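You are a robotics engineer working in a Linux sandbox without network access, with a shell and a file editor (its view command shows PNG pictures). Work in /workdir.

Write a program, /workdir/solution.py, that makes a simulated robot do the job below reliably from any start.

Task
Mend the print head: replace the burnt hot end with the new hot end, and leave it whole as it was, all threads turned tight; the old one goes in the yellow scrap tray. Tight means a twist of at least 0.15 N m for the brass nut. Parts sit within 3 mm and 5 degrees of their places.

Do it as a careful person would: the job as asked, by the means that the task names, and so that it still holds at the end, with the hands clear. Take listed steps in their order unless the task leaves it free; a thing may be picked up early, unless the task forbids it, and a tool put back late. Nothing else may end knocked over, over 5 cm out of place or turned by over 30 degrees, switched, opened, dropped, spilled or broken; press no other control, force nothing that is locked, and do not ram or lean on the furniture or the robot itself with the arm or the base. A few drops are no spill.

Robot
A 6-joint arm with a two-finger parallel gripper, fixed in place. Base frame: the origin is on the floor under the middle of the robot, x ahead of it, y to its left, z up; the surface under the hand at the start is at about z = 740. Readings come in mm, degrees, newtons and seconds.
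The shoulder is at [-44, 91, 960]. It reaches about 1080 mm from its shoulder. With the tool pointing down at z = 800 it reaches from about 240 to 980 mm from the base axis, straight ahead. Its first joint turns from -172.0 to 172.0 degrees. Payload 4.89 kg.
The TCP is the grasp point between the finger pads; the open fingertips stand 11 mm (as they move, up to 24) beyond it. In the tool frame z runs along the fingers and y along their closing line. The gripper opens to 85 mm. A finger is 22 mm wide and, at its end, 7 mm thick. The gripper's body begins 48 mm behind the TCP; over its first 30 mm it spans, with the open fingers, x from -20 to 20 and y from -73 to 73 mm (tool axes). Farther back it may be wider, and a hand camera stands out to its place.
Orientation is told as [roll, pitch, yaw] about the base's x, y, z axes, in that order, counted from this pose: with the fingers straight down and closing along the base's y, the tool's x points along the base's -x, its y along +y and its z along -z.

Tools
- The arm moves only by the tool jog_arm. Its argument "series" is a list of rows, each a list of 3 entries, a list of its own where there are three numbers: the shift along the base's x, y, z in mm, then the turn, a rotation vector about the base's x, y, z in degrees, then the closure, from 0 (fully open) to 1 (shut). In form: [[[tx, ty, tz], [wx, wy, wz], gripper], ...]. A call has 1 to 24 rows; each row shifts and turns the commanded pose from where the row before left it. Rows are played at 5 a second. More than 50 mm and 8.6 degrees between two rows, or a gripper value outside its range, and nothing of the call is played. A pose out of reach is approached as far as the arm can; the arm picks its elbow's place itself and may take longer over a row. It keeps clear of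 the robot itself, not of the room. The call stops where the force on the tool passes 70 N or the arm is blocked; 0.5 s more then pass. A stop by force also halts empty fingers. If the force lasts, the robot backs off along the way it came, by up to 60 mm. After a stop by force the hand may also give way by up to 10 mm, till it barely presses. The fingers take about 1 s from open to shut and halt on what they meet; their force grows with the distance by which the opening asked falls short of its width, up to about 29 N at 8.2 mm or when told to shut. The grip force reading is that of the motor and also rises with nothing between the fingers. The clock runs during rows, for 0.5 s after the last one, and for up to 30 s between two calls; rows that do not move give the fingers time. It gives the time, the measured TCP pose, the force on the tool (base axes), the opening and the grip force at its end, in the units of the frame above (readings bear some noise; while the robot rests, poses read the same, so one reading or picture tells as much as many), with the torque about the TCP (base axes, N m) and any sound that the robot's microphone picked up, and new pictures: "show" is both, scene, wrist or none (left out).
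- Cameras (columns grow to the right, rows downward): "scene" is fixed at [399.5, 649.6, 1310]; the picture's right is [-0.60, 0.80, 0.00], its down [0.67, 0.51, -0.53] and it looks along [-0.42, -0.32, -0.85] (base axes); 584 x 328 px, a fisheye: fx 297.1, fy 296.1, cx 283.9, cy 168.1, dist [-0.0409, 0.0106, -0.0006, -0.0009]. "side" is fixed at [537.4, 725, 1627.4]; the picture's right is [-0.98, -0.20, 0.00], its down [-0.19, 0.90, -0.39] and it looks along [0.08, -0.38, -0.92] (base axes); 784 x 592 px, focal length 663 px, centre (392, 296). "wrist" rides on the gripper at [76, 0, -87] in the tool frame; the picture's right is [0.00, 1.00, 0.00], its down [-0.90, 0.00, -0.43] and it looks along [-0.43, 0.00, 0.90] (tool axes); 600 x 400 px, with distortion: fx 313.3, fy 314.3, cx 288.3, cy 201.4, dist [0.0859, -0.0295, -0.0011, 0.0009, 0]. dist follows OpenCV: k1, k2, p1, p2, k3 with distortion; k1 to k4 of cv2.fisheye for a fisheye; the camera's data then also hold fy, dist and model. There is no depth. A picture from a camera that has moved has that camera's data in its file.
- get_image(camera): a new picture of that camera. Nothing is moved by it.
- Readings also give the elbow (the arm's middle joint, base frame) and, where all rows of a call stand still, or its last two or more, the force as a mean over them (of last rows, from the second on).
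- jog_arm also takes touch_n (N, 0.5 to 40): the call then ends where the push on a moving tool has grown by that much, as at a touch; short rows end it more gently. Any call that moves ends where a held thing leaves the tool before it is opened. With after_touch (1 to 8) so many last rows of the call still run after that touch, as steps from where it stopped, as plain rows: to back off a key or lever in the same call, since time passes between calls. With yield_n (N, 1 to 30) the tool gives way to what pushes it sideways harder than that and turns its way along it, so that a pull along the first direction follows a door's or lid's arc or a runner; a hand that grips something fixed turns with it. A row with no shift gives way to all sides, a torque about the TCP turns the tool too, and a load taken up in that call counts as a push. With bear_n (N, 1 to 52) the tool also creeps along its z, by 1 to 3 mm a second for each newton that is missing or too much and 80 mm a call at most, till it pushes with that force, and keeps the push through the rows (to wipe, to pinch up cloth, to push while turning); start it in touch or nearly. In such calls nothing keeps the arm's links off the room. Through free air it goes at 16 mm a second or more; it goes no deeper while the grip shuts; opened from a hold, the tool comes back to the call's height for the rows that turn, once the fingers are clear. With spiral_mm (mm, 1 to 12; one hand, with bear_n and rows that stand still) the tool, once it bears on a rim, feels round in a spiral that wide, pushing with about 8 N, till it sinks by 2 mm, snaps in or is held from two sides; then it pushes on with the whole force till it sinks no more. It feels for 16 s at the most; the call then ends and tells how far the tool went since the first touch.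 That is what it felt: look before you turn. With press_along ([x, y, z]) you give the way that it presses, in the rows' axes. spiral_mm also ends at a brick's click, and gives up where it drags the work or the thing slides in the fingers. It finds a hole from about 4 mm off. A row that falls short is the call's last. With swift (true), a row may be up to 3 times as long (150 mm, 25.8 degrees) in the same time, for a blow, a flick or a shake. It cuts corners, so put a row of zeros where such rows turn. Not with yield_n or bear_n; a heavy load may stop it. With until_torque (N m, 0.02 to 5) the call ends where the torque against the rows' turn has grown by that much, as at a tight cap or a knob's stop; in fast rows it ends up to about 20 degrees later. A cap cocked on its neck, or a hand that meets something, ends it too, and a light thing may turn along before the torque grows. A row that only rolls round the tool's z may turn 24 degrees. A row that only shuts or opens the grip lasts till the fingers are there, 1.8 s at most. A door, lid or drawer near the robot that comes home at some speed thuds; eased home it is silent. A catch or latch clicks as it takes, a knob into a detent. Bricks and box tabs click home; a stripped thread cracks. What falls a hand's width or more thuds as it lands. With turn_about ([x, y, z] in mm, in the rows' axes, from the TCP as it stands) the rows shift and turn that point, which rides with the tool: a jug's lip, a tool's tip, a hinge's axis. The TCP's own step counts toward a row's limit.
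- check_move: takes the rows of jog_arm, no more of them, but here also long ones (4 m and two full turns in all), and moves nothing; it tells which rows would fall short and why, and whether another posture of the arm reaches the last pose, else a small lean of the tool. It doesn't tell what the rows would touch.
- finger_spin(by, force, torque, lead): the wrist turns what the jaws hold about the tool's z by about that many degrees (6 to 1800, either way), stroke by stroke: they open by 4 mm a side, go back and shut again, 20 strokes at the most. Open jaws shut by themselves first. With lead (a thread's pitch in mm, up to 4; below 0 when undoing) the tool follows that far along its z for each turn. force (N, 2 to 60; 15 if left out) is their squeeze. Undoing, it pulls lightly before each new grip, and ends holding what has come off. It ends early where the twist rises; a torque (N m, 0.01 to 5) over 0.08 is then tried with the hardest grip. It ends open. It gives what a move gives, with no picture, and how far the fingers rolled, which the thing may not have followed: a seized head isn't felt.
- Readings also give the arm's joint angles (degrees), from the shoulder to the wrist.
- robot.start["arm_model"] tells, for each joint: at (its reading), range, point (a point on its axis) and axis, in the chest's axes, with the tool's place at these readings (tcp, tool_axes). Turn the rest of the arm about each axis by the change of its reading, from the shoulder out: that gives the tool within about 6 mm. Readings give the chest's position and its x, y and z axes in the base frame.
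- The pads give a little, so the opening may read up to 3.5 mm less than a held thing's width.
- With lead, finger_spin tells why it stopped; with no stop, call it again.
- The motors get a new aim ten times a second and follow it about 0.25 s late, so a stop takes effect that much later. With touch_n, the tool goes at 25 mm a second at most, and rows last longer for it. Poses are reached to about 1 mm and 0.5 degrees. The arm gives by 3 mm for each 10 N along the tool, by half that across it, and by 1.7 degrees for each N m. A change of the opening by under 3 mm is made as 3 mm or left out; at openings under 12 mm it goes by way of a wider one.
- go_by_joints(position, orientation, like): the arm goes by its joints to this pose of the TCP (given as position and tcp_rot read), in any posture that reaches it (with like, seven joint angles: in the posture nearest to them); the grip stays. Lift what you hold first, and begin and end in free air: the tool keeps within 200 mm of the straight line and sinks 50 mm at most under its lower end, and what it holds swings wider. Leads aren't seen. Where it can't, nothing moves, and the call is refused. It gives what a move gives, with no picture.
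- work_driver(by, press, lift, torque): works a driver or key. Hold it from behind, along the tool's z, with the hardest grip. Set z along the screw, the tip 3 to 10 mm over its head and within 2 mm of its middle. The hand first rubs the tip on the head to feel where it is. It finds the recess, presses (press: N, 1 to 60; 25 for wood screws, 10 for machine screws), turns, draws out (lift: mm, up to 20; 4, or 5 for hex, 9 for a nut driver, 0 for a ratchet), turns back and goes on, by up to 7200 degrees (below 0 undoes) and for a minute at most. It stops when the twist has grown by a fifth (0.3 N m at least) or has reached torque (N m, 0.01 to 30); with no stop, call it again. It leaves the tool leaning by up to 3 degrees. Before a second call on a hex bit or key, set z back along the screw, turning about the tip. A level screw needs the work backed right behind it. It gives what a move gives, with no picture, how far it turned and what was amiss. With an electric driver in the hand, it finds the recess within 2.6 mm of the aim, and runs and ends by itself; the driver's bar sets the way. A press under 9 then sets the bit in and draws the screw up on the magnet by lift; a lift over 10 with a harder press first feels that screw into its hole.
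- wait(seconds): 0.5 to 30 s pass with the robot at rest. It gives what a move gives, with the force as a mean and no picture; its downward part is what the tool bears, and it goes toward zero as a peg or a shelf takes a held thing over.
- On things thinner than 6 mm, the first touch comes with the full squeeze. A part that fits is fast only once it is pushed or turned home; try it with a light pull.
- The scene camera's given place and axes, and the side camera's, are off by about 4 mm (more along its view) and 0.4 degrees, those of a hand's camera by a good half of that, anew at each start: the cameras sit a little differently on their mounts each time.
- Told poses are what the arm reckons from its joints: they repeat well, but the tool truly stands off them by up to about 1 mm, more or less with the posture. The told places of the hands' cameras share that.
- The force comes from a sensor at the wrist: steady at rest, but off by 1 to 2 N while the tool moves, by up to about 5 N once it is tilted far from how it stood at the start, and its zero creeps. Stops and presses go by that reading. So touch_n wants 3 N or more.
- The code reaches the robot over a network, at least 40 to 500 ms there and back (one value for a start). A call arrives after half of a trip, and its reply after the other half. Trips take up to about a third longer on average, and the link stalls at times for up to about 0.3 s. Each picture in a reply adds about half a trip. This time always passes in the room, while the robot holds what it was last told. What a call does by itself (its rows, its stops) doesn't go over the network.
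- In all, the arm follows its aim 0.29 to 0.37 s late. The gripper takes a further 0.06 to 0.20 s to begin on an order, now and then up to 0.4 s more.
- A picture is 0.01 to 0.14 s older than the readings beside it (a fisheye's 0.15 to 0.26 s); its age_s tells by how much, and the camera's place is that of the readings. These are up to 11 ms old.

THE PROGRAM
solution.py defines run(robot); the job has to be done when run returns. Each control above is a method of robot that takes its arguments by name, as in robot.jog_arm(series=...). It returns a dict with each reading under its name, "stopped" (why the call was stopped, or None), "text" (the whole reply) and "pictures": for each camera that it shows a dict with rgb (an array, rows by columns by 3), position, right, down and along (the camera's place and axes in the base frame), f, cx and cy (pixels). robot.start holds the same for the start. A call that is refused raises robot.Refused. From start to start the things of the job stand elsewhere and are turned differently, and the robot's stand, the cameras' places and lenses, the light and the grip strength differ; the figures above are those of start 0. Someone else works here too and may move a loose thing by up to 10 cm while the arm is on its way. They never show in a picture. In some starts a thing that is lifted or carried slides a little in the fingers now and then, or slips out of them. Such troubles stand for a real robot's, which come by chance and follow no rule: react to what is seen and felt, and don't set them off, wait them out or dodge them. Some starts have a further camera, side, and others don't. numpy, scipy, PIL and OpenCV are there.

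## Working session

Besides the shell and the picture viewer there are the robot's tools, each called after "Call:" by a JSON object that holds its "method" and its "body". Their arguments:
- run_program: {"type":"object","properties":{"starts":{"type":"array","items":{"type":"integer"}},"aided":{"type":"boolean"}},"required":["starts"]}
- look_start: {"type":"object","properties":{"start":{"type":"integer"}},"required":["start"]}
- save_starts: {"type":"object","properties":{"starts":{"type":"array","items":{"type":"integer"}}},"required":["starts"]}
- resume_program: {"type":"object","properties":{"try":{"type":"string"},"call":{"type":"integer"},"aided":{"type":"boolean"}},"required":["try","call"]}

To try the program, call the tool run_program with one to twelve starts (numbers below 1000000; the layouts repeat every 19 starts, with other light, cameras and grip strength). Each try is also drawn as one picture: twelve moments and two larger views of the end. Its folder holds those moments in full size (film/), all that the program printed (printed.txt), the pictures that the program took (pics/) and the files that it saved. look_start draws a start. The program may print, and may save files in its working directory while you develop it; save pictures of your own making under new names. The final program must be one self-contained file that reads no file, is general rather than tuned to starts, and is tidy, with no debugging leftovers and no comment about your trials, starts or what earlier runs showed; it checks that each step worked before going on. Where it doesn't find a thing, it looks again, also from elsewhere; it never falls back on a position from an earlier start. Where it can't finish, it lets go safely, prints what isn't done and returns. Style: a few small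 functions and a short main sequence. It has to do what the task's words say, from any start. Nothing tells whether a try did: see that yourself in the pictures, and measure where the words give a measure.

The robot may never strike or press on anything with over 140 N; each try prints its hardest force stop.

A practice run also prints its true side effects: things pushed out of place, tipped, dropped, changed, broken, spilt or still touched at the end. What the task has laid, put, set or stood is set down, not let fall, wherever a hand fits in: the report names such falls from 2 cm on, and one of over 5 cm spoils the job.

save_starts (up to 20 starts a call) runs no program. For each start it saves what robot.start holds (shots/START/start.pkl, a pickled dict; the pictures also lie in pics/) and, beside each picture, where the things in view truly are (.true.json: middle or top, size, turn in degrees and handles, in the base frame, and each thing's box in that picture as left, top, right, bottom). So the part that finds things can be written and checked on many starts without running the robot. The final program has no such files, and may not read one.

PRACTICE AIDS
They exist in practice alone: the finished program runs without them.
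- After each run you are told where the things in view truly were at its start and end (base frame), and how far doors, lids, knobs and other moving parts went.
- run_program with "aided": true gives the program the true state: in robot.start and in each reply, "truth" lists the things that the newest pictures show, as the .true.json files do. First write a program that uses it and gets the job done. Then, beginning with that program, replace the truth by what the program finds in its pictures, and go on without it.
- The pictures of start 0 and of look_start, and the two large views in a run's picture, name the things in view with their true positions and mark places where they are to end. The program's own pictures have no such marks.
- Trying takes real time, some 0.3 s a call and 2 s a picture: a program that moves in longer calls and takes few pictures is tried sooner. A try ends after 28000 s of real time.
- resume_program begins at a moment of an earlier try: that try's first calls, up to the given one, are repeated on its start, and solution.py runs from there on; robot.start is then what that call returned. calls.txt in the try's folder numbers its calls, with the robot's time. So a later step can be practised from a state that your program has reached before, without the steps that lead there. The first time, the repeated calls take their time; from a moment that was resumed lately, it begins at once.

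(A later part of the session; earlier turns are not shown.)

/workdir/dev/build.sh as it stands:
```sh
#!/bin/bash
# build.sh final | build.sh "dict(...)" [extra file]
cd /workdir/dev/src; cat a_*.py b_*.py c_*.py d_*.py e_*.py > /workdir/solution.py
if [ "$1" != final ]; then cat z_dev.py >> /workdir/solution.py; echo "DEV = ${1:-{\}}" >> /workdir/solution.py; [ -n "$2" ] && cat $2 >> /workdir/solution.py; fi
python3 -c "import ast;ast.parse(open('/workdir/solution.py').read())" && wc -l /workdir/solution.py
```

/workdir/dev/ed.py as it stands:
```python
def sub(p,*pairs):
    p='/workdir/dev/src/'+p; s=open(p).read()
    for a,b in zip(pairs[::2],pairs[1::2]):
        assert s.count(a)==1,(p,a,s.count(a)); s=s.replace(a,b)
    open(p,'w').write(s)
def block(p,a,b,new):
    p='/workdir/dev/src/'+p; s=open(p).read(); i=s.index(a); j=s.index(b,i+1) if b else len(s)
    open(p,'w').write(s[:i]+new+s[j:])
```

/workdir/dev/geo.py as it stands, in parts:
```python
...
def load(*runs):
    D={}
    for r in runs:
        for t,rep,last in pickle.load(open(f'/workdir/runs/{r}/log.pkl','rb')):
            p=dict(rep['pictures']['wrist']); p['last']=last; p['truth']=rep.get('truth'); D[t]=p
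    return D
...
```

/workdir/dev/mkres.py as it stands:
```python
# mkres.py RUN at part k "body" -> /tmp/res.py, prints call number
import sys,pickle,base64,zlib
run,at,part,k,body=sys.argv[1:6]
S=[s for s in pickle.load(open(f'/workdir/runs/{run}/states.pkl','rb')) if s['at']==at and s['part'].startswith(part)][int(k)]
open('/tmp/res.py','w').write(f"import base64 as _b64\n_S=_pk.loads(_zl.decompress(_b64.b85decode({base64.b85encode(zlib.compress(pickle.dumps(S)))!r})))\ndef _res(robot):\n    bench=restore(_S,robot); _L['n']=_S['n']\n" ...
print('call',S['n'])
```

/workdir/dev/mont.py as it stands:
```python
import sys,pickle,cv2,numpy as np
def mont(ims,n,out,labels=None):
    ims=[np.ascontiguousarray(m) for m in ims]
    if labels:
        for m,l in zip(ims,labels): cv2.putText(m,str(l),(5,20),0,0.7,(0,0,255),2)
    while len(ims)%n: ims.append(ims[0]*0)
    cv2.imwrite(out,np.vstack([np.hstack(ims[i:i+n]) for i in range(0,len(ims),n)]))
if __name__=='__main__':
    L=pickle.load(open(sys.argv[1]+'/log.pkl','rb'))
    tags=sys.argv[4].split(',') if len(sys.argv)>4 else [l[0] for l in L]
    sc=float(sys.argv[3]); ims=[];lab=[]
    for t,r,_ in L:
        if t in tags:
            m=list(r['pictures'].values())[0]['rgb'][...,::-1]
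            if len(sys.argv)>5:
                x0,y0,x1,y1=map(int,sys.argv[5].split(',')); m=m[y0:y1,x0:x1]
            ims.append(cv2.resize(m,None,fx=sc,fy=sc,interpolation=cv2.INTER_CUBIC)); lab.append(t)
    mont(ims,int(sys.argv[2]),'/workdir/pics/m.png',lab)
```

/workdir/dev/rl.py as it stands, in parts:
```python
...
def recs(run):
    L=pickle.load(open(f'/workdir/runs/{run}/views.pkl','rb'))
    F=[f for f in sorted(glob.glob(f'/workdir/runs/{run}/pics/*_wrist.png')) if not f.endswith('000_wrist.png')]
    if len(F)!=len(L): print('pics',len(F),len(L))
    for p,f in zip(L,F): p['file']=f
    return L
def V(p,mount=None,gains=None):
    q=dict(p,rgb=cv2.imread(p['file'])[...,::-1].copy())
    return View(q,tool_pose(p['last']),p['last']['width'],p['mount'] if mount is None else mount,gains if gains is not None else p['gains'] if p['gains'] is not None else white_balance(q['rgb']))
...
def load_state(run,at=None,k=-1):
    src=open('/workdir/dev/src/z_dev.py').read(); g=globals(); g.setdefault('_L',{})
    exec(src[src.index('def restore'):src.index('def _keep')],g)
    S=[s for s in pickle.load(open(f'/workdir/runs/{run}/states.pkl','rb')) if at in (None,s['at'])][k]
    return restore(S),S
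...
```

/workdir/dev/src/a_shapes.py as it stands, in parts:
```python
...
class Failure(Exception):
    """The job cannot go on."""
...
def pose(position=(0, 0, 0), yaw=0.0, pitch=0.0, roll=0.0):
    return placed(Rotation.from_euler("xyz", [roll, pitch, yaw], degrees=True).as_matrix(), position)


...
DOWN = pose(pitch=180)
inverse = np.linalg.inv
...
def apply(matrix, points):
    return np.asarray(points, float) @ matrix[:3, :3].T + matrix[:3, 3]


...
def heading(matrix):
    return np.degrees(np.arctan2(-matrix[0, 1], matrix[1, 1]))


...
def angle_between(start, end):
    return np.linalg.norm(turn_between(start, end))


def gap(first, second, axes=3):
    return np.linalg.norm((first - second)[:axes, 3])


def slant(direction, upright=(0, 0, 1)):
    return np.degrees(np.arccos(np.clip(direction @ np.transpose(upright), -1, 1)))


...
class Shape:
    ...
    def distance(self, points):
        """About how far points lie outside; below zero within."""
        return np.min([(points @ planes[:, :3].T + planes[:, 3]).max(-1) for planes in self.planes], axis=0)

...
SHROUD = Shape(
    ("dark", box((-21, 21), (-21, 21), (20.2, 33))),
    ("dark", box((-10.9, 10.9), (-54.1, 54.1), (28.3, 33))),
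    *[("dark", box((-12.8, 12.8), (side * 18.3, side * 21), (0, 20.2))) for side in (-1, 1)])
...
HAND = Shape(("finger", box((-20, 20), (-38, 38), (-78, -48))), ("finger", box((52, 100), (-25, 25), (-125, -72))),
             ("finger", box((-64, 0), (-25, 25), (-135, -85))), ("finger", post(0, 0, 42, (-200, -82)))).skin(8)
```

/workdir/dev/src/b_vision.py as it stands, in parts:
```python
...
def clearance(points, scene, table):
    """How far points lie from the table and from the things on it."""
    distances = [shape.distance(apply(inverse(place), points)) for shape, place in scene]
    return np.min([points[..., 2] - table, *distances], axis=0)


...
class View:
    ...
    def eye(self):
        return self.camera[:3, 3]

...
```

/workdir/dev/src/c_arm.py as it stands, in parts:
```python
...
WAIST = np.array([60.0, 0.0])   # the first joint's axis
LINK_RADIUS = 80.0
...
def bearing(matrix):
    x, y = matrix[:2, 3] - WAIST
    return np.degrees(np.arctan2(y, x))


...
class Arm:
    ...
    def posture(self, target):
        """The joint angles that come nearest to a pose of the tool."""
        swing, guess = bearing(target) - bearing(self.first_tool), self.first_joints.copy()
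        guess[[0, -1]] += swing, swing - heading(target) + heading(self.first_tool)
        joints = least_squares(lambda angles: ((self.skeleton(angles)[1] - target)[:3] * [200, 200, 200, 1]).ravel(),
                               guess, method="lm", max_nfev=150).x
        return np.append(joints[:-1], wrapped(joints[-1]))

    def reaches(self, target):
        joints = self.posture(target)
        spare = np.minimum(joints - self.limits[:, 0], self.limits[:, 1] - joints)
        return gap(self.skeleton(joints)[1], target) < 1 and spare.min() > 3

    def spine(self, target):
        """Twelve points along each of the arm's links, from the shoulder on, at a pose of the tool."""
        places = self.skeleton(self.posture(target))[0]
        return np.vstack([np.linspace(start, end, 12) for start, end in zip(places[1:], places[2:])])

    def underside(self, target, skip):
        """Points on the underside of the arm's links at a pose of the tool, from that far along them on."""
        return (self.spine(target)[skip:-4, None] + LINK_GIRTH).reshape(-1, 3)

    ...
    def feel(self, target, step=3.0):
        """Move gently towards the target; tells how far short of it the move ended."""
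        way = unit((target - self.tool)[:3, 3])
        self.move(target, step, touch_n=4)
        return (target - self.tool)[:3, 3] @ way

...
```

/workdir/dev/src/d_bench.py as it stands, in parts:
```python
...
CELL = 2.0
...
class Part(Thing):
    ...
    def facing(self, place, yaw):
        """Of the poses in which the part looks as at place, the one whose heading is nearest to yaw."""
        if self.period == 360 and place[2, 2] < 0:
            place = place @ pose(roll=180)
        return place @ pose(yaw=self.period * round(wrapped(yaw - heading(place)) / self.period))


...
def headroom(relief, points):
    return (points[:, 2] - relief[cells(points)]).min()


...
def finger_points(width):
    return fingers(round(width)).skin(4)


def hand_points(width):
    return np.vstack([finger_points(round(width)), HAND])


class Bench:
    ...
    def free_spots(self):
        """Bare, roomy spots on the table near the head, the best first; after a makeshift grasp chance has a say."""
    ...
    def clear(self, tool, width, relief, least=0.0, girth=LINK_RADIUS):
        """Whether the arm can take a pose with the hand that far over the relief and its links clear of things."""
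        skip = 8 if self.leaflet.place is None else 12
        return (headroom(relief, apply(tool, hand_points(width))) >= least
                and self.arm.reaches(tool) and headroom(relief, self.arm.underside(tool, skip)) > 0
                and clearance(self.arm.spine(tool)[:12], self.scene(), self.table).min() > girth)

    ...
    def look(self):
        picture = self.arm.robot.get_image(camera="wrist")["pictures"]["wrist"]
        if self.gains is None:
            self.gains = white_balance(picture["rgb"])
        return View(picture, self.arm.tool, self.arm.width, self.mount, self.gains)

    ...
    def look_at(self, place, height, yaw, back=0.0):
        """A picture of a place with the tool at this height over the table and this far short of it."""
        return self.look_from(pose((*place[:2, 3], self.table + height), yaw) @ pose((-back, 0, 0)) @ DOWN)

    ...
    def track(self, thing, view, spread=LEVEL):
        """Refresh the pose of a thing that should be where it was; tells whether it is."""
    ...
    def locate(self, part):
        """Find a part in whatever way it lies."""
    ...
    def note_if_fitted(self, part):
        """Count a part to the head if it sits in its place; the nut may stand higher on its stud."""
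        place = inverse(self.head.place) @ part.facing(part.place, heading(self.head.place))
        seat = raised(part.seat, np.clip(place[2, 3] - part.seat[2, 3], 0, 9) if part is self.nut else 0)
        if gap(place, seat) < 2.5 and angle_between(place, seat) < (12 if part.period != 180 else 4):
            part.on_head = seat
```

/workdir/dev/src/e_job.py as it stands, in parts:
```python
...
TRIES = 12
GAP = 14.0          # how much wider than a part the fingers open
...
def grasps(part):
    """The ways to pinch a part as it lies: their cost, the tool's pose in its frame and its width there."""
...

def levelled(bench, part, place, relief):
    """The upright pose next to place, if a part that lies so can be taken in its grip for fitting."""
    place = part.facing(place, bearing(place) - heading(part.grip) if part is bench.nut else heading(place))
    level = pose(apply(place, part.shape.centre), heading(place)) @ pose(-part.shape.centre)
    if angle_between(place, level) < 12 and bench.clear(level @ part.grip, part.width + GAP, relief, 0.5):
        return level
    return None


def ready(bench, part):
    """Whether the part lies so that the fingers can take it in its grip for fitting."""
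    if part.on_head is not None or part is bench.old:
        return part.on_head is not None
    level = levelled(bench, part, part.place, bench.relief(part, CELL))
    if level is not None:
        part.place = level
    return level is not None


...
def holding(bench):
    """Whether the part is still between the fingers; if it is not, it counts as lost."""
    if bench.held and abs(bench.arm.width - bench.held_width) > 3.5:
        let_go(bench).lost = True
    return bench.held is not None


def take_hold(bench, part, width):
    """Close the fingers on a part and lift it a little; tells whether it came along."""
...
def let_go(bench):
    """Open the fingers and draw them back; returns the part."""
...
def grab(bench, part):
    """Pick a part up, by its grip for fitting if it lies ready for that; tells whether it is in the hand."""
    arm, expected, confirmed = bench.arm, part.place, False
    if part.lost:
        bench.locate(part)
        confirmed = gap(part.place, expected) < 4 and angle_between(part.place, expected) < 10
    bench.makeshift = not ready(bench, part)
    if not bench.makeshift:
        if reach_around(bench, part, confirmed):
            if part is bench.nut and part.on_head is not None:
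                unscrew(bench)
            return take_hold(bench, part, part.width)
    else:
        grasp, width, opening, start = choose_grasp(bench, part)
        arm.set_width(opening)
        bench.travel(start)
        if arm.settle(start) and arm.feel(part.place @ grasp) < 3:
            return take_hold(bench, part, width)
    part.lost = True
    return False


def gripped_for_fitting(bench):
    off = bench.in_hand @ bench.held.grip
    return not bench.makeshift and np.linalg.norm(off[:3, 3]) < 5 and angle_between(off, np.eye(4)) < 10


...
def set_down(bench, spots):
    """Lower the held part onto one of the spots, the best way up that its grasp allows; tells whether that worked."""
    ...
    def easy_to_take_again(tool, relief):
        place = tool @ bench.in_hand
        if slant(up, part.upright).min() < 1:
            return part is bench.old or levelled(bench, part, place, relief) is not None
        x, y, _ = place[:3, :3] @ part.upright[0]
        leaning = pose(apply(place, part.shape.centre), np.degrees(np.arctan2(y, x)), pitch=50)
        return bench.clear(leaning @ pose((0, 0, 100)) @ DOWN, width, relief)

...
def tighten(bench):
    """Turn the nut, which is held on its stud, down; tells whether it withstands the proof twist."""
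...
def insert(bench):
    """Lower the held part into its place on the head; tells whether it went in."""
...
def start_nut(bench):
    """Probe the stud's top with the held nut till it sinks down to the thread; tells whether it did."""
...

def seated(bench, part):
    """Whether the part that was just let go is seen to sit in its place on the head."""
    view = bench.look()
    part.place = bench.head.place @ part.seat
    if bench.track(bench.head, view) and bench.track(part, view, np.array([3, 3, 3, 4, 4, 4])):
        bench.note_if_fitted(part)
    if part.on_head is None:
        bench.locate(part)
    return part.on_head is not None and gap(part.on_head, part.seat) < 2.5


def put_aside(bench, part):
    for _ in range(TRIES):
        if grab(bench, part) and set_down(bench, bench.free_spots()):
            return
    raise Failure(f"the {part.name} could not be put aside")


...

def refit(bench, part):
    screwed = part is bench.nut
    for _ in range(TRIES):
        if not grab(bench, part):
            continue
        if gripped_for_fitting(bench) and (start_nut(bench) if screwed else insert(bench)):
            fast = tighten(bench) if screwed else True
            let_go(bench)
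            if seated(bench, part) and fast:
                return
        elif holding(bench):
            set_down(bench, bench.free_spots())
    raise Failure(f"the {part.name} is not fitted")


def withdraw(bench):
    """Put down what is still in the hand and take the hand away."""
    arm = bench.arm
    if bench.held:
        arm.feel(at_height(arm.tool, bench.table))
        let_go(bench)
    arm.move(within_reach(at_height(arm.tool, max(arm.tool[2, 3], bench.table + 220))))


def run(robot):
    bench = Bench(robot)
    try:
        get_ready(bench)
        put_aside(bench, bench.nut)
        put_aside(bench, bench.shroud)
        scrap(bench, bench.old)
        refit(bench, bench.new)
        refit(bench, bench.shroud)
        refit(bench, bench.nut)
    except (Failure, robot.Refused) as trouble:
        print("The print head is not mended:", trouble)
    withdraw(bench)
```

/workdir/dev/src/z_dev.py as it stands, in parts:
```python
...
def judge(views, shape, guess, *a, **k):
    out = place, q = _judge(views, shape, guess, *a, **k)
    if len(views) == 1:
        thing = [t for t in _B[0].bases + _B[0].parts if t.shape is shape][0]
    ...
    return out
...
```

```bash
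cd /workdir; dev/ev 047_start294; dev/lg 047_start294 150 372 'J spares\|J scrap\|look_at\|J print\|ra\.\|locate\|let_go' | cut -c1-135 | head -70
```

```text
== 047_start294
   G 14 22 tilt 30 cost 200 up [0,0,0] lay 0
174 S 0 nut (790,446,751|-93 t90) q51,51 T -178 t90 err [0,0,0]
174   G 14 28 tilt 4 cost 202 up [-1,0,0] lay 5
202 S 1 nut (292,789,798|-137 t180) q04,03 T -98 t90 err [-293,121,39]
212 S 2 nut (586,675,751|83 t90) q45,45 T -98 t90 err [0,0,0]
212   G 25 39 tilt 0 cost 200 up [-1,0,0] lay 0
238 S 3 nut (778,454,751|-64 t90) q55,55 T -64 t90 err [0,0,0]
238   G 25 33 tilt 40 cost 35 up [0,0,1] lay 50
248 SLIP nut
264 S 4 nut (720,529,739|141 t0) q [0,0.51] T -107 t0 err [0,0,0]
264   G 25 39 tilt 5 cost 2 up [0,0,1] lay 5
290 S 5 nut (585,668,739|-56 t0) q56,49 T -108 t0 err [0,0,0]
290   G 25 39 tilt 0 cost 0 up [0,0,1] lay 0
316 S 6 nut (763,362,760|-166 t158) q01,01 T -127 t0 err [-22,-72,6]
325 S 7 nut (758,358,750|-69 t90) q01,01 T -127 t0 err [-23,-74,3]
338 S 8 nut (787,438,739|170 t0) q66,66 T -127 t0 err [0,1,0]
151 grab.set_width t551 [722.1,543.5,859.7] [0.2,0,-96.7] F [0.2,0,0.2] w 22.2  
152 grab.travel t557 [807.2,593.8,801.2] [0,-29.7,44.4] F [0.1,-0.4,0.8] w 22.2  
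153 grab.settle t558 [807.2,593.4,784.7] [0.1,-30.2,44.7] F [1.3,-0.1,0.9] w 22.2  
154 grab.feel t560 [814,600.8,767.1] [0.1,-30.2,44.7] F [1.3,-0.1,1.3] w 22.2  
155 take_hold.set_width t562 [814,600.7,767.2] [0.1,-30.2,44.7] F [1.1,-0.2,1.5] w 14.0  
156 grab.take_hold t565 [806.4,592.9,794] [0.1,-30.2,44.7] F [1,-0.5,0.8] w 14.0  
157 set_down.travel t571 [783.6,448,805.9] [-0.1,-0.2,-88.2] F [-0.1,0.3,0.2] w 14.0  
158 set_down.feel t576 [783.5,448,770.3] [-0.1,-0.1,-88.2] F [0.4,-0.4,0.6] w 14.0 STOP TOUCH
      hint (784,446,740.1|-0 t0) [784,445,752]
   ## search 0 brass nut (790.3,446.1,751.4|-93 t90) q [0.51,0.51] true yaw -178 t90 err [-0.7,0.9,-0.6] 5s
   ## grasp brass nut w 14 28.0 tilt 4 cost 202 up [-1,0.3,0] laytilt 5 1s
175 grab.set_width t620 [784,467.5,829.6] [0.1,-0.1,-103.4] F [-0.1,0,0] w 28.1  
176 grab.travel t623 [783.1,443.3,799.1] [-0.1,4.1,-88.6] F [-0.1,-0.1,-0.6] w 28.1  
177 grab.settle t624 [783.2,442.3,789.3] [-0.1,4,-88.6] F [0.1,0,0.4] w 28.1  
178 grab.settle t625 [784,443.7,789.6] [-0.1,4,-88.6] F [0,-0.2,0.2] w 28.1  
179 grab.settle t626 [782.7,443.4,789.4] [0.4,4,-88.1] F [0,0,-0.1] w 28.1  
180 grab.feel t628 [783.4,444.6,768.9] [-0.1,4,-88.6] F [0.8,-0.3,0.2] w 28.1  
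181 take_hold.set_width t630 [783.4,444.6,769.1] [-0.1,4,-88.6] F [1,-0.3,0.8] w 14.0  
182 grab.take_hold t632 [783.6,443.5,785.7] [-0.1,4,-88.6] F [-0.1,-0.3,-0.3] w 14.0  
183 set_down.travel t638 [581.8,669.1,804.9] [-0.2,-5.1,-8.2] F [1,-0.4,0.3] w 14.0  
184 set_down.feel t643 [582.1,668.6,769.7] [-0.2,-5.1,-8.2] F [0.5,-0.3,1] w 14.0 STOP TOUCH
      hint (308,782,740.1|-0 t0) [586,668,752]
   ## search 1 brass nut (292.7,789.3,798.6|-137 t180) q [0.04,0.03] true yaw -98 t90 err [-293.3,121.3,39.6] 4s
      hint (586,670,740.1|-0 t0) [586,668,752]
   ## search 2 brass nut (586.5,675.8,751.4|83 t90) q [0.45,0.45] true yaw -98 t90 err [-0.4,0.9,-0.6] 4s
   ## grasp brass nut w 25 39.0 tilt 0 cost 200 up [-1,0,0] laytilt 0 1s
213 grab.set_width t718 [577.5,688.5,829.7] [-0.2,0,-83.2] F [-0.2,-0.4,0] w 39.4  
214 grab.travel t720 [586.3,668.6,797.5] [0.2,-0.1,-97.5] F [-0.4,0.2,0.1] w 39.4  
215 grab.settle t722 [584.9,668.8,788.6] [0.2,-0.1,-97.4] F [-0.8,0.4,0.7] w 39.4  
216 grab.settle t723 [585.8,667.5,790] [-0.4,0.3,-97.4] F [-0.1,0.1,0.8] w 39.4  
217 grab.settle t724 [585.9,668.6,788.4] [0.2,-0.1,-97.5] F [0.1,-0.5,1.1] w 39.4  
218 grab.feel t726 [586,668.6,769.4] [0.2,-0.1,-97.5] F [0.4,0.2,1] w 39.4  
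219 take_hold.set_width t728 [586,668.5,769.5] [0.2,-0.1,-97.5] F [0.2,0.2,1.4] w 23.0  
220 grab.take_hold t730 [586,668.6,784.6] [0.2,-0.1,-97.5] F [-0.3,-0.3,0] w 23.0  
221 set_down.travel t736 [781.6,448.5,805.4] [0.1,0.1,-64] F [0.1,0.3,0.2] w 23.0  
222 set_down.feel t741 [781.7,448.5,769.5] [-0.1,-0.4,-64] F [0.5,-0.2,0.8] w 23.0 STOP TOUCH
      hint (782,448,740.1|-0 t0) [782,448,752]
   ## search 3 brass nut (778.2,454.8,751.3|-64 t90) q [0.55,0.55] true yaw -64 t90 err [-0.7,0.5,-0.7] 5s
   ## grasp brass nut w 25 33 tilt 40 cost 35 up [0,0,1] laytilt 50 1s
239 grab.set_width t785 [783.3,468.5,830.4] [-0.1,-0.1,-103.2] F [-0.1,-0.6,0.3] w 33.1  
240 grab.travel t791 [790.4,438.5,807.3] [26,-10.6,47.2] F [1,0.3,0.3] w 33.1  
241 grab.travel t794 [793,425.8,799.4] [0.3,-40,116.1] F [1.2,0.6,-0.3] w 33.1  
242 grab.settle t795 [793.2,424.3,781.8] [-0.1,-39.8,116.8] F [0.9,1,-0.4] w 33.1  
243 grab.settle t796 [793.3,424.3,783.2] [-0.1,-39.9,116.2] F [1.1,1,-1.1] w 33.1  
244 grab.settle t798 [792.9,425.3,781.6] [0.6,-40.1,116.3] F [0.6,0.3,-0.1] w 33.1  
245 grab.feel t800 [787.8,436.1,766.9] [-0.6,-40,116.7] F [1.4,0.1,0.3] w 33.1  
246 take_hold.set_width t802 [787.8,436.1,766.9] [-0.7,-40,116.7] F [1.6,0.1,0.3] w 23.0  
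247 grab.take_hold t804 [795.6,420.2,796.3] [-0.7,-40,116.7] F [1.4,0.5,-0.7] w 23.0  
248 set_down.travel t808 [698.2,527,837.8] [-20.7,-2.5,140.8] F [1.3,0.1,1] w 0.0 STOP stopped in row 11: the held thing left the tool;
   ## SLIP brass nut
      hint (720,530,772.2|-0 t0) [721,529,747]
   ## search 4 brass nut (720.3,529.8,739.6|141 t0) q [0.5,0.51] true yaw -107 t0 err [-0.7,0.8,-0.4] 6s
   ## grasp brass nut w 25 39.0 tilt 5 cost 2 up [0,0,1] laytilt 5 3s
265 grab.set_width t855 [716.3,548.9,861.4] [0,0,-95.9] F [0,0.2,0.2] w 39.8  
266 grab.travel t861 [720.9,535,815.2] [-3.4,-0.2,79.9] F [1.3,-0.3,0.9] w 39.8  
267 grab.travel t865 [723.1,527.7,798.1] [-0.1,4.9,171.4] F [0.1,0,0.2] w 39.4  
268 grab.settle t866 [725.4,529,788] [-0.1,4.9,171.4] F [0.3,0,0.6] w 39.4  
269 grab.settle t867 [724.5,529,788.3] [-0.1,4.9,171.4] F [0.1,0.2,0.7] w 39.4  
270 grab.feel t869 [726.1,529.6,769] [0.2,5.3,171.4] F [0.5,0.1,0.9] w 39.4  
271 take_hold.set_width t871 [726,529.7,769] [0.2,5.3,171.4] F [0.4,0.2,1] w 24.6  
272 grab.take_hold t873 [725.1,529.7,786.5] [0.2,5.3,171.4] F [0.4,0,-0.3] w 24.6  
273 set_down.travel t877 [590.1,667.4,804.9] [0.2,5.3,171.9] F [0.7,-0.5,0] w 24.6  
274 set_down.feel t882 [590.5,667.4,768.7] [0.2,5.3,171.9] F [1.1,-0.2,1.6] w 24.6 STOP TOUCH
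      hint (586,670,740.1|-0 t0) [586,668,747]
   ## search 5 brass nut (585.8,668.9,739.5|-56 t0) q [0.56,0.49] true yaw -108 t0 err [-0.2,0.9,-0.5] 6s
   ## grasp brass nut w 25 39.0 tilt 0 cost 0 up [0,0,1] laytilt 0 2s
291 grab.set_width t930 [578.3,688.3,829.6] [0.1,0.1,-83.3] F [0,-1.1,0.3] w 39.4  
292 grab.travel t936 [584.7,672.2,798] [0.3,-0.2,95.2] F [0.1,-0.1,-0.2] w 39.4  
293 grab.travel t938 [586.7,668.3,798.4] [0,-0.1,141.9] F [0.1,0.1,0.6] w 39.4  
294 grab.settle t939 [585.6,667.9,787.5] [0.1,-0.1,141.8] F [0.9,-0.4,0.1] w 39.4  
```

```bash
cd /workdir/dev; cat > t_294b.py <<'E'
from rl import *
import collections
for k in (1,2,3,5):
    B,S=load_state('047_start294','choose_grasp',k)
    part=B.nut; print(k,part.place[:3,3],part.place[:3,2],round(np.linalg.norm(part.place[:2,3]-WAIST)),round(bearing(part.place)))
    scene, relief = B.scene(part), B.relief(margin=CELL)
    if k==5:
        place=part.facing(part.place,bearing(part.place)-heading(part.grip)); tool=pose(place[:3,3],heading(place))@part.grip; r=B.relief(part,CELL)
        print(headroom(r,apply(tool,hand_points(39))),B.arm.reaches(tool),headroom(r,B.arm.underside(tool,12)),clearance(B.arm.spine(tool)[:12],B.scene(),B.table).min()); continue
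    C=collections.Counter(); rows=[]
    G=[g for g in grasps(part) if g[0]<150]
    for c,grasp,width in G:
        tool=part.place@grasp
        a=headroom(relief, apply(tool, HAND))>2
        b=all(clearance(apply(tool, finger_points(o)), scene, B.table).min() > -1 for o in (width+5,width))
        d=part.shape.distance(apply(grasp, finger_points(width + 3))).min() > 0
        if not(a and b and d): C[tuple(map(int,(a,b,d)))]+=1; continue
        r=B.arm.reaches(tool); u=headroom(relief,B.arm.underside(tool,12)); s=clearance(B.arm.spine(tool)[:12],B.scene(),B.table).min()
        C[('reach',int(r),'under',int(u>0),'link',int(s>LINK_RADIUS))]+=1; rows.append((c,slant(-tool[:3,2]),u,s,*B.arm.posture(tool)))
    print(len(G),dict(C)); 
    if rows: R=np.array(rows); print(R[np.argsort(-R[:,3])[:2]])
E
OMP_NUM_THREADS=1 python3 t_294b.py
```

```text
1 [790.27 446.08 751.42] [-1.   -0.03 -0.  ] 856 31
178 {(1, 0, 1): 7, (0, 0, 1): 154, (0, 1, 1): 17}
2 [586.55 675.84 751.45] [-0.13 -0.99 -0.  ] 857 52
144 {(0, 0, 1): 116, (0, 1, 1): 26, (1, 0, 1): 2}
3 [778.22 454.78 751.27] [ 0.45 -0.9   0.  ] 850 32
144 {(1, 0, 1): 74, ('reach', 1, 'under', 0, 'link', 0): 2, (0, 0, 1): 46, (0, 1, 1): 8, ('reach', 1, 'under', 1, 'link', 0): 10, ('reach', 1, 'under', 1, 'link', 1): 4}
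[[ 88.62  56.36   8.23  85.2    7.73  64.18  60.02 111.83  34.56  57.05]
 [ 97.98  51.62  18.79  83.01   8.61  62.43  62.44 117.93  38.72  61.93]]
5 [585.77 668.9  739.5 ] [ 0. -0.  1.] 851 52
3.975946223244364 True 80.83126965234283 79.54690069871333
```

```bash
cd /workdir/dev; cat > /tmp/e4.py <<'E'
exec(open('ed.py').read())
sub('e_job.py','''np.degrees(np.arctan2(y, x)), pitch=50)
        return bench.clear(leaning @ pose((0, 0, 100)) @ DOWN, width, relief)''','''np.degrees(np.arctan2(y, x)), pitch=45)
        return bench.clear(leaning @ pose((0, 0, 22)) @ DOWN, width, relief, -6)''',
'''def levelled(bench, part, place, relief):''','''def levelled(bench, part, place, relief, girth=LINK_RADIUS):''',
'''    if angle_between(place, level) < 12 and bench.clear(level @ part.grip, part.width + GAP, relief, 0.5):''',
'''    if angle_between(place, level) < 12 and bench.clear(level @ part.grip, part.width + GAP, relief, 0.5, girth):''',
'''bench.relief(part, CELL))
    if level''','''bench.relief(part, CELL), LINK_RADIUS - 10)
    if level''')
E
python3 /tmp/e4.py; cd ..; dev/build.sh "{}" /tmp/res.py
```

```text
1547 /workdir/solution.py
```

Call:
{"method": "resume_program", "body": {"try": "041_start294", "call": 150, "aided": true}}

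```text
start 294: the program ran to its end; ended at 1418 s after 285 calls; force stops 0; side effects: none; picture: runs/048_start294/film.png
truly, at the start (base frame, mm): spare print head middle [639.0, 518.0, 780.0], turned 91.0 degrees; new hot end middle [693.0, 319.0, 755.0], turned 129.0 degrees; fan shroud middle [651.0, 519.0, 795.0], turned 91.0 degrees; brass nut middle [650.0, 562.0, 819.0], turned 91.0 degrees; burnt hot end middle [654.0, 519.0, 787.0], turned 91.0 degrees; yellow scrap tray top [436.0, 626.0, 744.0], turned 130.0 degrees; leaflet middle [395.0, 264.0, 873.0], turned 132.0 degrees; spares tray middle [700.0, 324.0, 746.0], turned 129.0 degrees
truly, at the end (base frame, mm): spare print head middle [639.0, 519.0, 780.0], turned 90.0 degrees; new hot end middle [654.0, 519.0, 787.0], turned 90.0 degrees; fan shroud middle [661.0, 518.0, 795.0], turned 76.0 degrees; brass nut middle [651.0, 562.0, 819.0], turned -157.0 degrees; burnt hot end middle [436.0, 627.0, 755.0], turned 149.0 degrees; yellow scrap tray top [436.0, 626.0, 744.0], turned 130.0 degrees; yellow scrap tray middle [436.0, 626.0, 752.0], turned 130.0 degrees; spares tray middle [700.0, 324.0, 746.0], turned 129.0 degrees; leaflet middle [395.0, 264.0, 873.0], turned 132.0 degrees
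t 1418 cpu 185 pics 61 slip@212 poke poke poke poke
```

```bash
cd /workdir; dev/ev 048_start294; dev/build.sh "dict(drop=0.45, most=1, parts='brass fan burnt new', seed=11)"
```

```text
== 048_start294
   G 14 22 tilt 30 cost 200 up [0,0,0] lay 0
174 S 0 nut (781,458,751|-177 t90) q52,52 T -88 t90 err [-1,0,0]
174   G 25 39 tilt 35 cost 40 up [0,0,1] lay 55
200 S 1 nut (471,462,739|17 t0) q [0,0.39] T -94 t0 err [0,1,0]
212 SLIP nut
227 S 2 nut (622,552,776|154 t0) q [0.38,0] T -70 t0 err [0,0,0]
227   G 25 30 tilt 10 cost 7 up [0,0,1] lay 10
244 S 3 nut (622,552,776|24 t0) q39,29 T -70 t0 err [0,0,0]
244   G 25 30 tilt 10 cost 5 up [0,0,1] lay 10
264 S 4 nut (622,552,776|109 t0) q [0.38,0] T -70 t0 err [0,0,0]
264   G 25 30 tilt 20 cost 13 up [0,0,1] lay 20
291 S 5 nut (579,672,739|-11 t0) q54,55 T -60 t0 err [0,1,0]
336 S 6 nut (645,627,751|-40 t90) q39,38 T -220 t90 err [0,0,0]
336   G 14 28 tilt 3 cost 200 up [0,0,0] lay 0
362 S 7 nut (293,787,799|-22 t180) q03,03 T -203 t90 err [-290,119,40]
372 S 8 nut (589,665,751|158 t90) q43,43 T -203 t90 err [0,0,0]
372   G 25 39 tilt 35 cost 40 up [0,0,1] lay 55
399 S 9 nut (783,445,739|95 t0) q64,65 T 85 t0 err [0,1,0]
1541 /workdir/solution.py
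```

```bash
cd /workdir/dev; python3 - <<'E'
import pickle
L=pickle.load(open('/workdir/runs/048_start294/views.pkl','rb')); last=None
for p in L:
    t=[(t['centre'],t['yaw'],t['tilt']) for t in p['truth'] if t['name']=='fan shroud']
    if t and t!=last: print(p['n'],p['tag'][-30:],t); last=t
E
cd ..; dev/lg 048_start294 228 276 'J spares\|J scrap\|look_at\|J print\|locate' | cut -c1-135; echo ...; dev/lg 048_start294 300 326 'J spares\|J scrap\|look_at\|J print\|locate\|settle' | cut -c1-135
```

```text
165 .locate.overviews.look_at.look [([651.0, 519.0, 795.0], 91.0, 0)]
236 .locate.overviews.look_at.look [([651.0, 519.0, 804.0], 86.0, 16)]
256 .locate.overviews.look_at.look [([651.0, 519.0, 804.0], 86.0, 15)]
282 .locate.overviews.look_at.look [([651.0, 519.0, 804.0], 86.0, 16)]
307 refit.start_nut.line_up.look [([655.0, 517.0, 809.0], 85.0, 0)]
322 refit.seated.look [([661.0, 517.0, 795.0], 76.0, 2)]
434 refit.seated.look [([661.0, 518.0, 795.0], 76.0, 2)]
228 grab.set_width t753 [624.1,579.1,879.7] [0,-0.1,-90.5] F [0,-0.1,-0.2] w 30.4  
229 grab.travel t756 [609.9,565,851] [0.2,-10,-47] F [0.1,-0.1,0.6] w 30.4  
230 grab.settle t757 [610.2,565.1,839.3] [-0.2,-9.7,-47] F [0.2,-0.1,0.3] w 30.4  
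231 grab.feel t761 [613.7,562,803.3] [0.2,-10,-47.1] F [0.3,0.4,0.5] w 30.0 STOP TOUCH
      hint (624,554,820.3|-0 t0) [623,552,783]
   ## search 3 brass nut (622.6,552.5,776.3|24 t0) q [0.39,0.29] true yaw -70 t0 err [-0.4,0.5,0.3] 4s
   ## grasp brass nut w 25 30 tilt 10 cost 5 up [0,0,1] laytilt 10 10s
245 grab.set_width t807 [623.4,579.1,879.5] [-0.2,0.1,-90.1] F [0.3,-0.6,-0.3] w 30.0  
246 grab.travel t813 [612.5,570.2,852.1] [-6.1,4.5,82] F [0.5,0.1,0.5] w 30.0  
247 grab.travel t816 [608.7,568.2,845.9] [-0.1,9.9,134.5] F [-0.1,-0.3,0.9] w 30.0  
248 grab.settle t817 [610,564.8,842.7] [-0.1,9.9,134.4] F [-0.1,-0.3,1.5] w 30.0  
249 grab.settle t818 [608.6,566.2,841.8] [0.2,10.2,135] F [0.4,-0.3,0.8] w 30.0  
250 grab.settle t819 [609.9,565,842.8] [-0.2,9.8,134.3] F [0.2,-0.3,0.5] w 30.0  
251 grab.feel t822 [613.9,562.1,808.8] [0.1,10,134.7] F [0.3,-0.5,0.1] w 30.0 STOP TOUCH
      hint (624,554,820.3|-0 t0) [623,552,783]
   ## search 4 brass nut (622.5,552.4,776.2|109 t0) q [0.38,0.3] true yaw -70 t0 err [-0.5,0.4,0.2] 4s
   ## grasp brass nut w 25 30 tilt 20 cost 13 up [0,0,1] laytilt 20 14s
265 grab.set_width t873 [624.1,578.7,879.7] [0.2,-0.1,-90.4] F [0.4,-0.2,0.4] w 30.4  
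266 grab.travel t879 [611.3,571.5,849.7] [-12.7,7.8,76.7] F [0,-0.1,0.6] w 30.4  
267 grab.travel t882 [605.9,568.9,844.1] [0.1,20.1,136.3] F [0.2,-0.1,0.9] w 30.4  
268 grab.settle t883 [605.1,569.8,828.2] [0.1,20.1,136.2] F [0.1,-0.5,1] w 30.4  
269 grab.settle t884 [604.1,569.5,828] [-0.3,19.7,136.1] F [0.8,0.3,0.8] w 30.4  
270 grab.settle t885 [604.2,569.6,829.2] [0.1,20.1,136.2] F [0.1,-0.2,0.8] w 30.4  
271 grab.feel t888 [611.6,563.8,801.6] [0,20,136.1] F [-0.3,2.7,2.2] w 30.0  
272 take_hold.set_width t890 [612,562.7,800.9] [0,20.1,136.1] F [0.4,-0.2,1.2] w 23.0  
273 grab.take_hold t892 [608.4,566.8,824.6] [0,20,136.1] F [0.3,0,0.1] w 23.0  
274 set_down.travel t896 [568.2,680.8,801.1] [0.1,20.1,141.9] F [0,-0.2,0.2] w 23.0  
275 set_down.feel t901 [568.6,680.4,766.4] [0.1,20.1,142.4] F [0.4,0.3,1.7] w 23.0 STOP TOUCH
276 let_go.set_width t902 [568.6,680.4,766.4] [0.1,20.1,142.4] F [0.2,0.1,1.2] w 39.4  
...
300 take_hold.set_width t957 [580.1,672.2,766.8] [0.2,0,53.7] F [0.4,-0.1,0.9] w 23.0  
301 grab.take_hold t959 [580.2,672.3,781.7] [0.2,0,53.6] F [0.8,0.2,0] w 23.0  
302 line_up.travel t962 [649.9,561.9,857.4] [0.1,-0.1,90.6] F [0.7,-0.8,0.4] w 23.0  
303 line_up.look PIC
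      hold brass nut [0.3,0.2,0.2] [0.2,0,-0.1] true yaw -22 t1 err [-0.3,0.7,-0.8]
307 line_up.look PIC
      hold brass nut [-0.1,0.4,1] [0.2,0,-0.1] true yaw -22 t0 err [-0.9,1.3,-1.1]
310 start_nut.feel t970 [649.7,561.8,853.1] [0.3,0.1,91.5] F [0.7,-0.3,2.2] w 23.0 STOP TOUCH
311 is_caught.feel t972 [649.5,560.7,857.4] [0.8,0.1,91] F [1.1,0.3,0.2] w 23.0  
315 start_nut.feel t977 [651.7,561.1,853.1] [0.4,-0.1,91] F [0.8,-0.1,2.7] w 23.0 STOP TOUCH
316 is_caught.feel t979 [651,561,857.5] [0.4,0,91] F [1.2,-0.1,0.5] w 23.0  
318 start_nut.feel t982 [650.1,562.8,845.3] [0.2,0,91] F [-1.7,-0.7,0.4] w 23.0 STOP TOUCH
319 tighten.spin t1004 [650.6,563.2,844.9] [0.4,0.2,61.2] F [0.4,0,0.6] w 0.0 STOP the grip shut on nothing rolled 210.0
320 let_go.set_width t1006 [650.6,563.2,844.9] [0.4,0.2,61.2] F [0.3,-0.1,0.5] w 38.6  
321 refit.let_go t1007 [650.9,563.4,874.5] [0.4,0.2,61.2] F [0.3,0.2,-1] w 38.6  
322 seated.look PIC
  J brass nut (650.7,563.5,813.0|1 t1) q 0.00 moved 2.2 true yaw -220 t90 err [10.7,-67.4,68]
```

```bash
cd /workdir/dev; cat > t_insp.py <<'E'
from rl import *
from multiprocessing import Pool
import os
def work(run):
    try: L=recs(run); B,_=load_state(run,'grab',0)
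    except Exception: return None
    cal=[p for p in L if 'calibrate' in p['tag'] and 'find' not in p['tag']][-3:]
    if len(cal)<3: return None
    out=[]
    for p in cal:
        v=V(p,mount=B.mount); B.track(B.head,v); B.scene()
        pl,q=judge([v],SHROUD,B.shroud.place,B.scene(B.shroud),np.array([3,3,3,4,4,4]))
        e=inverse(B.shroud.place)@pl; out+= [q,np.linalg.norm(e[:3,3]),angle_between(e,np.eye(4))]
    t=[t for p in L if p['truth'] for t in p['truth'] if t['name']=='new hot end']
    return run,out,t[-1]['tilt'] if t else None
runs=[f.split('/')[-2] for f in sorted(glob.glob('/workdir/runs/0[234]*/states.pkl')) if f.split('/')[-2][:3] in('025','033','034','040','041')]
with Pool(2) as P: R=[r for r in P.map(work,runs) if r]
A=np.array([r[1] for r in R]); print(len(A)); print(np.percentile(A,[0,10,50,90,100],axis=0))
print(sorted(r[2] for r in R if r[2] is not None))
E
OMP_NUM_THREADS=1 python3 t_insp.py
```

```text
55
[[0.31 0.22 0.17 0.35 0.25 0.43 0.36 0.63 0.6 ]
 [0.36 0.34 0.29 0.42 0.28 0.56 0.43 0.91 1.06]
 [0.39 0.81 0.68 0.47 0.47 1.01 0.46 1.51 1.59]
 [0.42 1.51 1.1  0.49 0.82 1.58 0.5  2.12 2.13]
 [0.44 1.89 1.6  0.5  1.44 3.64 0.52 2.68 2.38]]
[0, 0, 0, 0, 0, 0, 0, 0, 0, 0, 0, 0, 0, 0, 0, 0, 0, 0, 0, 0, 0, 0, 0, 0, 0, 0, 0, 0, 0, 0, 0, 0, 0, 0, 0, 0, 0, 0, 0, 0, 0, 0, 0, 0, 0, 0, 0, 0, 0, 0, 180, 180, 180, 180, 180]
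```

```bash
cd /workdir/dev; cat > /tmp/e5.py <<'E'
exec(open('ed.py').read())
block('e_job.py','def seated(','def put_aside(','''def seated(bench, part, view):
    """Whether a part sits in its place on the head; if the picture leaves doubt, the part is searched for."""
    part.place, part.on_head = bench.head.place @ part.seat, None
    if bench.track(bench.head, view) and bench.track(part, view, np.array([3, 3, 3, 4, 4, 4])):
        bench.note_if_fitted(part)
    if part.on_head is None:
        bench.locate(part)
    return part.on_head is not None and gap(part.on_head, part.seat) < 2.5


''')
block('e_job.py','def refit(','def withdraw(','''def try_fitting(bench, part):
    """One attempt to fit a part; tells whether it worked."""
    screwed = part is bench.nut
    if grab(bench, part) and gripped_for_fitting(bench) and (start_nut(bench) if screwed else insert(bench)):
        fast = tighten(bench) if screwed else True
        let_go(bench)
        return seated(bench, part, bench.look()) and fast
    if holding(bench):
        set_down(bench, bench.free_spots())
    return False


def refit(bench, part, *beneath):
    """Fit a part; if the one beneath it is seen to have shifted meanwhile, that is put right first."""
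    head = bench.head
    for _ in range(TRIES):
        fitted = try_fitting(bench, part)
        on_top = part.lost or gap(part.place, head.place, axes=2) < 80
        visible = beneath and not (on_top and part is bench.shroud)
        if visible and not seated(bench, beneath[0], bench.look_at(head.place, 125, heading(head.place))):
            if on_top:
                put_aside(bench, part)
            refit(bench, *beneath)
        elif fitted:
            return
    raise Failure(f"the {part.name} is not fitted")


''')
sub('e_job.py','''        refit(bench, bench.shroud)
        refit(bench, bench.nut)''','''        refit(bench, bench.shroud, bench.new)
        refit(bench, bench.nut, bench.shroud, bench.new)''',
'''            return take_hold(bench, part, width)
    part.lost = True''','''            return take_hold(bench, part, width)
        arm.feel(start)
    part.lost = True''')
E
python3 /tmp/e5.py; python3 mkres.py 048_start294 grab brass -1 'refit(bench, bench.nut, bench.shroud, bench.new); withdraw(bench)'; cd ..; dev/build.sh "{}" /tmp/res.py; head -3 runs/048_start294/calls.txt; tail -2 runs/048_start294/calls.txt
```

```text
call 399
1560 /workdir/solution.py
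1 3.1 s jog_arm
2 6.1 s jog_arm
3 6.3 s get_image
434 1416.1 s get_image
435 1418.0 s jog_arm
```

Call:
{"method": "resume_program", "body": {"try": "048_start294", "call": 399, "aided": true}}

```text
start 294: the program ran to its end; ended at 1606 s after 122 calls; force stops 0; side effects: none; picture: runs/049_start294/film.png
truly, at the start (base frame, mm): spare print head middle [639.0, 518.0, 780.0], turned 91.0 degrees; new hot end middle [693.0, 319.0, 755.0], turned 129.0 degrees; fan shroud middle [651.0, 519.0, 795.0], turned 91.0 degrees; brass nut middle [650.0, 562.0, 819.0], turned 91.0 degrees; burnt hot end middle [654.0, 519.0, 787.0], turned 91.0 degrees; yellow scrap tray top [436.0, 626.0, 744.0], turned 130.0 degrees; leaflet middle [395.0, 264.0, 873.0], turned 132.0 degrees; spares tray middle [700.0, 324.0, 746.0], turned 129.0 degrees
truly, at the end (base frame, mm): spare print head middle [639.0, 518.0, 780.0], turned 91.0 degrees; new hot end middle [654.0, 519.0, 787.0], turned 90.0 degrees; fan shroud middle [650.0, 519.0, 795.0], turned 91.0 degrees; brass nut middle [650.0, 561.0, 819.0], turned 106.0 degrees; burnt hot end middle [436.0, 627.0, 755.0], turned 149.0 degrees; yellow scrap tray top [436.0, 626.0, 744.0], turned 130.0 degrees; spares tray middle [700.0, 324.0, 746.0], turned 129.0 degrees; yellow scrap tray middle [436.0, 626.0, 752.0], turned 130.0 degrees; leaflet middle [395.0, 264.0, 873.0], turned 132.0 degrees
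t 1606 cpu 55 pics 29 poke poke
```

```bash
cd /workdir; dev/ev 049_start294; dev/lg 049_start294 400 900 'J spares\|J scrap\|look_at\|J print\|locate\|settle\|travel\|set_width\|PIC' | cut -c1-125 | head -50
```

```text
== 049_start294
418 S 0 shroud (667,518,777|-2 t0) q43,45 T -2 t6 err [0,0,-1]
431 S 1 nut (659,695,739|-145 t0) q [0,0] T -97 t0 err [0,1,0]
431   G 25 39 tilt 30 cost 15 up [0,0,1] lay 30
454 S 2 nut (478,466,739|132 t0) q41,41 T -19 t0 err [0,0,0]
  J brass nut (785.3,443.4,739.9|-61 t0) q 0.00 moved 2.7 true yaw -97 t0 err [125.3,-250.6,-0.1]
  J fan shroud (649.5,520.1,776.4|-4 t2) q 0.03 moved 3.0 true yaw -2 t6 err [-17.1,2,-2.1]
      hint (674,492,820.3|-0 t0) [667,518,795]
   ## search 0 fan shroud (667.5,518.5,777.3|-2 t0) q [0.43,0.45] true yaw -2 t6 err [0.5,0.5,-1.2] 4s
      hint (658,694,740.1|-0 t0) [660,694,747]
   ## search 1 brass nut (659.9,695,739.7|-145 t0) q [0.7,0.7] true yaw -97 t0 err [-0.1,1,-0.3] 5s
   ## grasp brass nut w 25 39.0 tilt 30 cost 15 up [0,0,1] laytilt 30 29s
435 grab.feel t1303 [658.5,692.1,768.7] [0,30.3,-120.6] F [1.3,-0.8,0.6] w 39.4  
437 grab.take_hold t1308 [653.6,682.7,796] [-0.5,30,-120.8] F [1.8,-0.2,0] w 23.0  
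439 set_down.feel t1318 [480.8,464.7,768.4] [-0.3,30.2,-41.8] F [1.1,0.7,-1.1] w 23.0 STOP TOUCH
441 set_down.let_go t1322 [491.4,454.1,794.2] [-0.3,30.2,-41.8] F [1,0.5,-1] w 39.4  
      hint (480,468,740.1|-0 t0) [479,466,747]
   ## search 2 brass nut (478.9,466.6,739.8|132 t0) q [0.41,0.41] true yaw -19 t0 err [-0.1,0.6,-0.2] 4s
  J fan shroud (667.9,519.3,777.3|-2 t0) q 0.41 moved 0.9 true yaw -2 t6 err [0.9,1.3,-1.2]
459 ra.feel t1370 [668,519.5,822.2] [-0.1,-0.2,87.7] F [0.1,-0.2,0.7] w 56.6  
  J fan shroud (668,518.3,777.3|-2 t0) q 0.38 moved 1.0 true yaw -2 t6 err [1,0.3,-1.2]
464 grab.take_hold t1376 [667.6,518.5,837.8] [-0.2,0.3,87.7] F [0.7,0.2,-0.2] w 42.9  
      hold fan shroud [0.5,-0.9,0.6] [-1.7,-0.4,-0.3] true yaw 1 t6 err [1.1,0.9,-0.6]
      hold fan shroud [0.2,-1,0.6] [-2.6,-0.8,-0.3] true yaw 1 t4 err [0.4,0.8,-0.7]
471 insert.feel t1387 [649,519.7,824.8] [-2.4,0.9,90.9] F [1,-1.3,1.5] w 42.9  
473 try_fitting.let_go t1390 [648,519.6,854.2] [-2.4,1.1,90.8] F [0.5,-0.1,0.1] w 56.6  
  J fan shroud (649.7,519.3,778.6|1 t1) q 0.48 moved 0.6 true yaw 1 t0 err [-0.5,0.3,0.1]
  J brass nut (478.8,466.3,739.8|-39 t0) q 0.70 moved 0.3 true yaw -19 t0 err [-0.2,0.3,-0.2]
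480 ra.feel t1402 [478.8,466.1,766.9] [-0.2,0.1,50.8] F [0.5,-0.5,0.1] w 39.4  
  J brass nut (479,466.8,739.8|-35 t0) q 0.48 moved 0.5 true yaw -19 t0 err [0,0.8,-0.2]
486 grab.take_hold t1410 [479.6,466.4,782] [-0.2,0.1,55] F [0.4,-0.5,-0.1] w 23.0  
      hold brass nut [-0.8,0.4,0.6] [-0.2,-0.1,0] true yaw 24 t0 err [-0.3,1.5,-1.9]
      hold brass nut [-1.2,0.1,0.6] [-0.2,-0.1,0] true yaw 24 t0 err [-0.2,1.9,-1.8]
      hold brass nut [-0.8,0.3,0.6] [-0.2,-0.1,0] true yaw 24 t1 err [-0.3,1.5,-2]
497 start_nut.feel t1424 [649.2,560.6,846.9] [0,0.1,91.4] F [0.6,0.1,1] w 23.0 STOP TOUCH
498 is_caught.feel t1426 [648.9,560.8,852.2] [0,0.1,91.4] F [0.5,-0.7,-0.2] w 23.0  
501 start_nut.feel t1431 [650.8,561.3,847.2] [-0.2,0.1,91.1] F [0.9,-0.2,0.7] w 23.0 STOP TOUCH
502 is_caught.feel t1433 [650.8,561.3,852.3] [-0.2,0.1,91.1] F [0.5,-0.1,-1] w 23.0  
506 start_nut.feel t1438 [649.7,562.2,844.1] [-0.2,0.1,91.6] F [0.4,0.1,0.3] w 23.0 STOP TOUCH
507 tighten.spin t1480 [649.8,561.9,842.4] [-0.4,-0.7,-88.1] F [0.4,0.1,-0.7] w 35.1  rolled 720.0
509 tighten.spin t1528 [649.2,561.8,840.5] [-0.2,0.4,-88.5] F [0.7,-0.1,-0.4] w 35.1  rolled 720.0
511 tighten.spin t1576 [649.4,561.5,838.5] [0.6,-0.3,-89] F [-0.1,-0.3,-0.2] w 35.1  rolled 720.0
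513 tighten.spin t1593 [649.5,561.6,838.2] [-0.2,0,84.1] F [0.3,-0.3,0.2] w 35.1 STOP the twist at the wrist rose to the torq
515 try_fitting.tighten t1596 [649.5,561.7,838.3] [-0.2,0,83.5] F [0,0.4,0.2] w 23.0 STOP stopped in row 3: the torque grew b
517 try_fitting.let_go t1600 [649.4,561.6,868.2] [-0.1,0,84.1] F [0.2,0.2,0.2] w 39.4  
  J brass nut (649.5,562.6,810.8|2 t0) q 0.64 moved 1.5 true yaw 16 t0 err [-0.5,1.5,-1.2]
  J fan shroud (648.6,519.1,778.3|1 t2) q 0.50 moved 2.0 true yaw 1 t0 err [-0.7,0.1,-0.2]
521 withdraw t1606 [650.6,519,960.4] [-0.1,-0.2,1.1] F [0.5,-0.3,-0.9] w 39.4  
```

```bash
cd /workdir; dev/build.sh "dict(drop=0.4, most=1, parts='brass fan burnt new', seed=11)"
```

```text
1554 /workdir/solution.py
```

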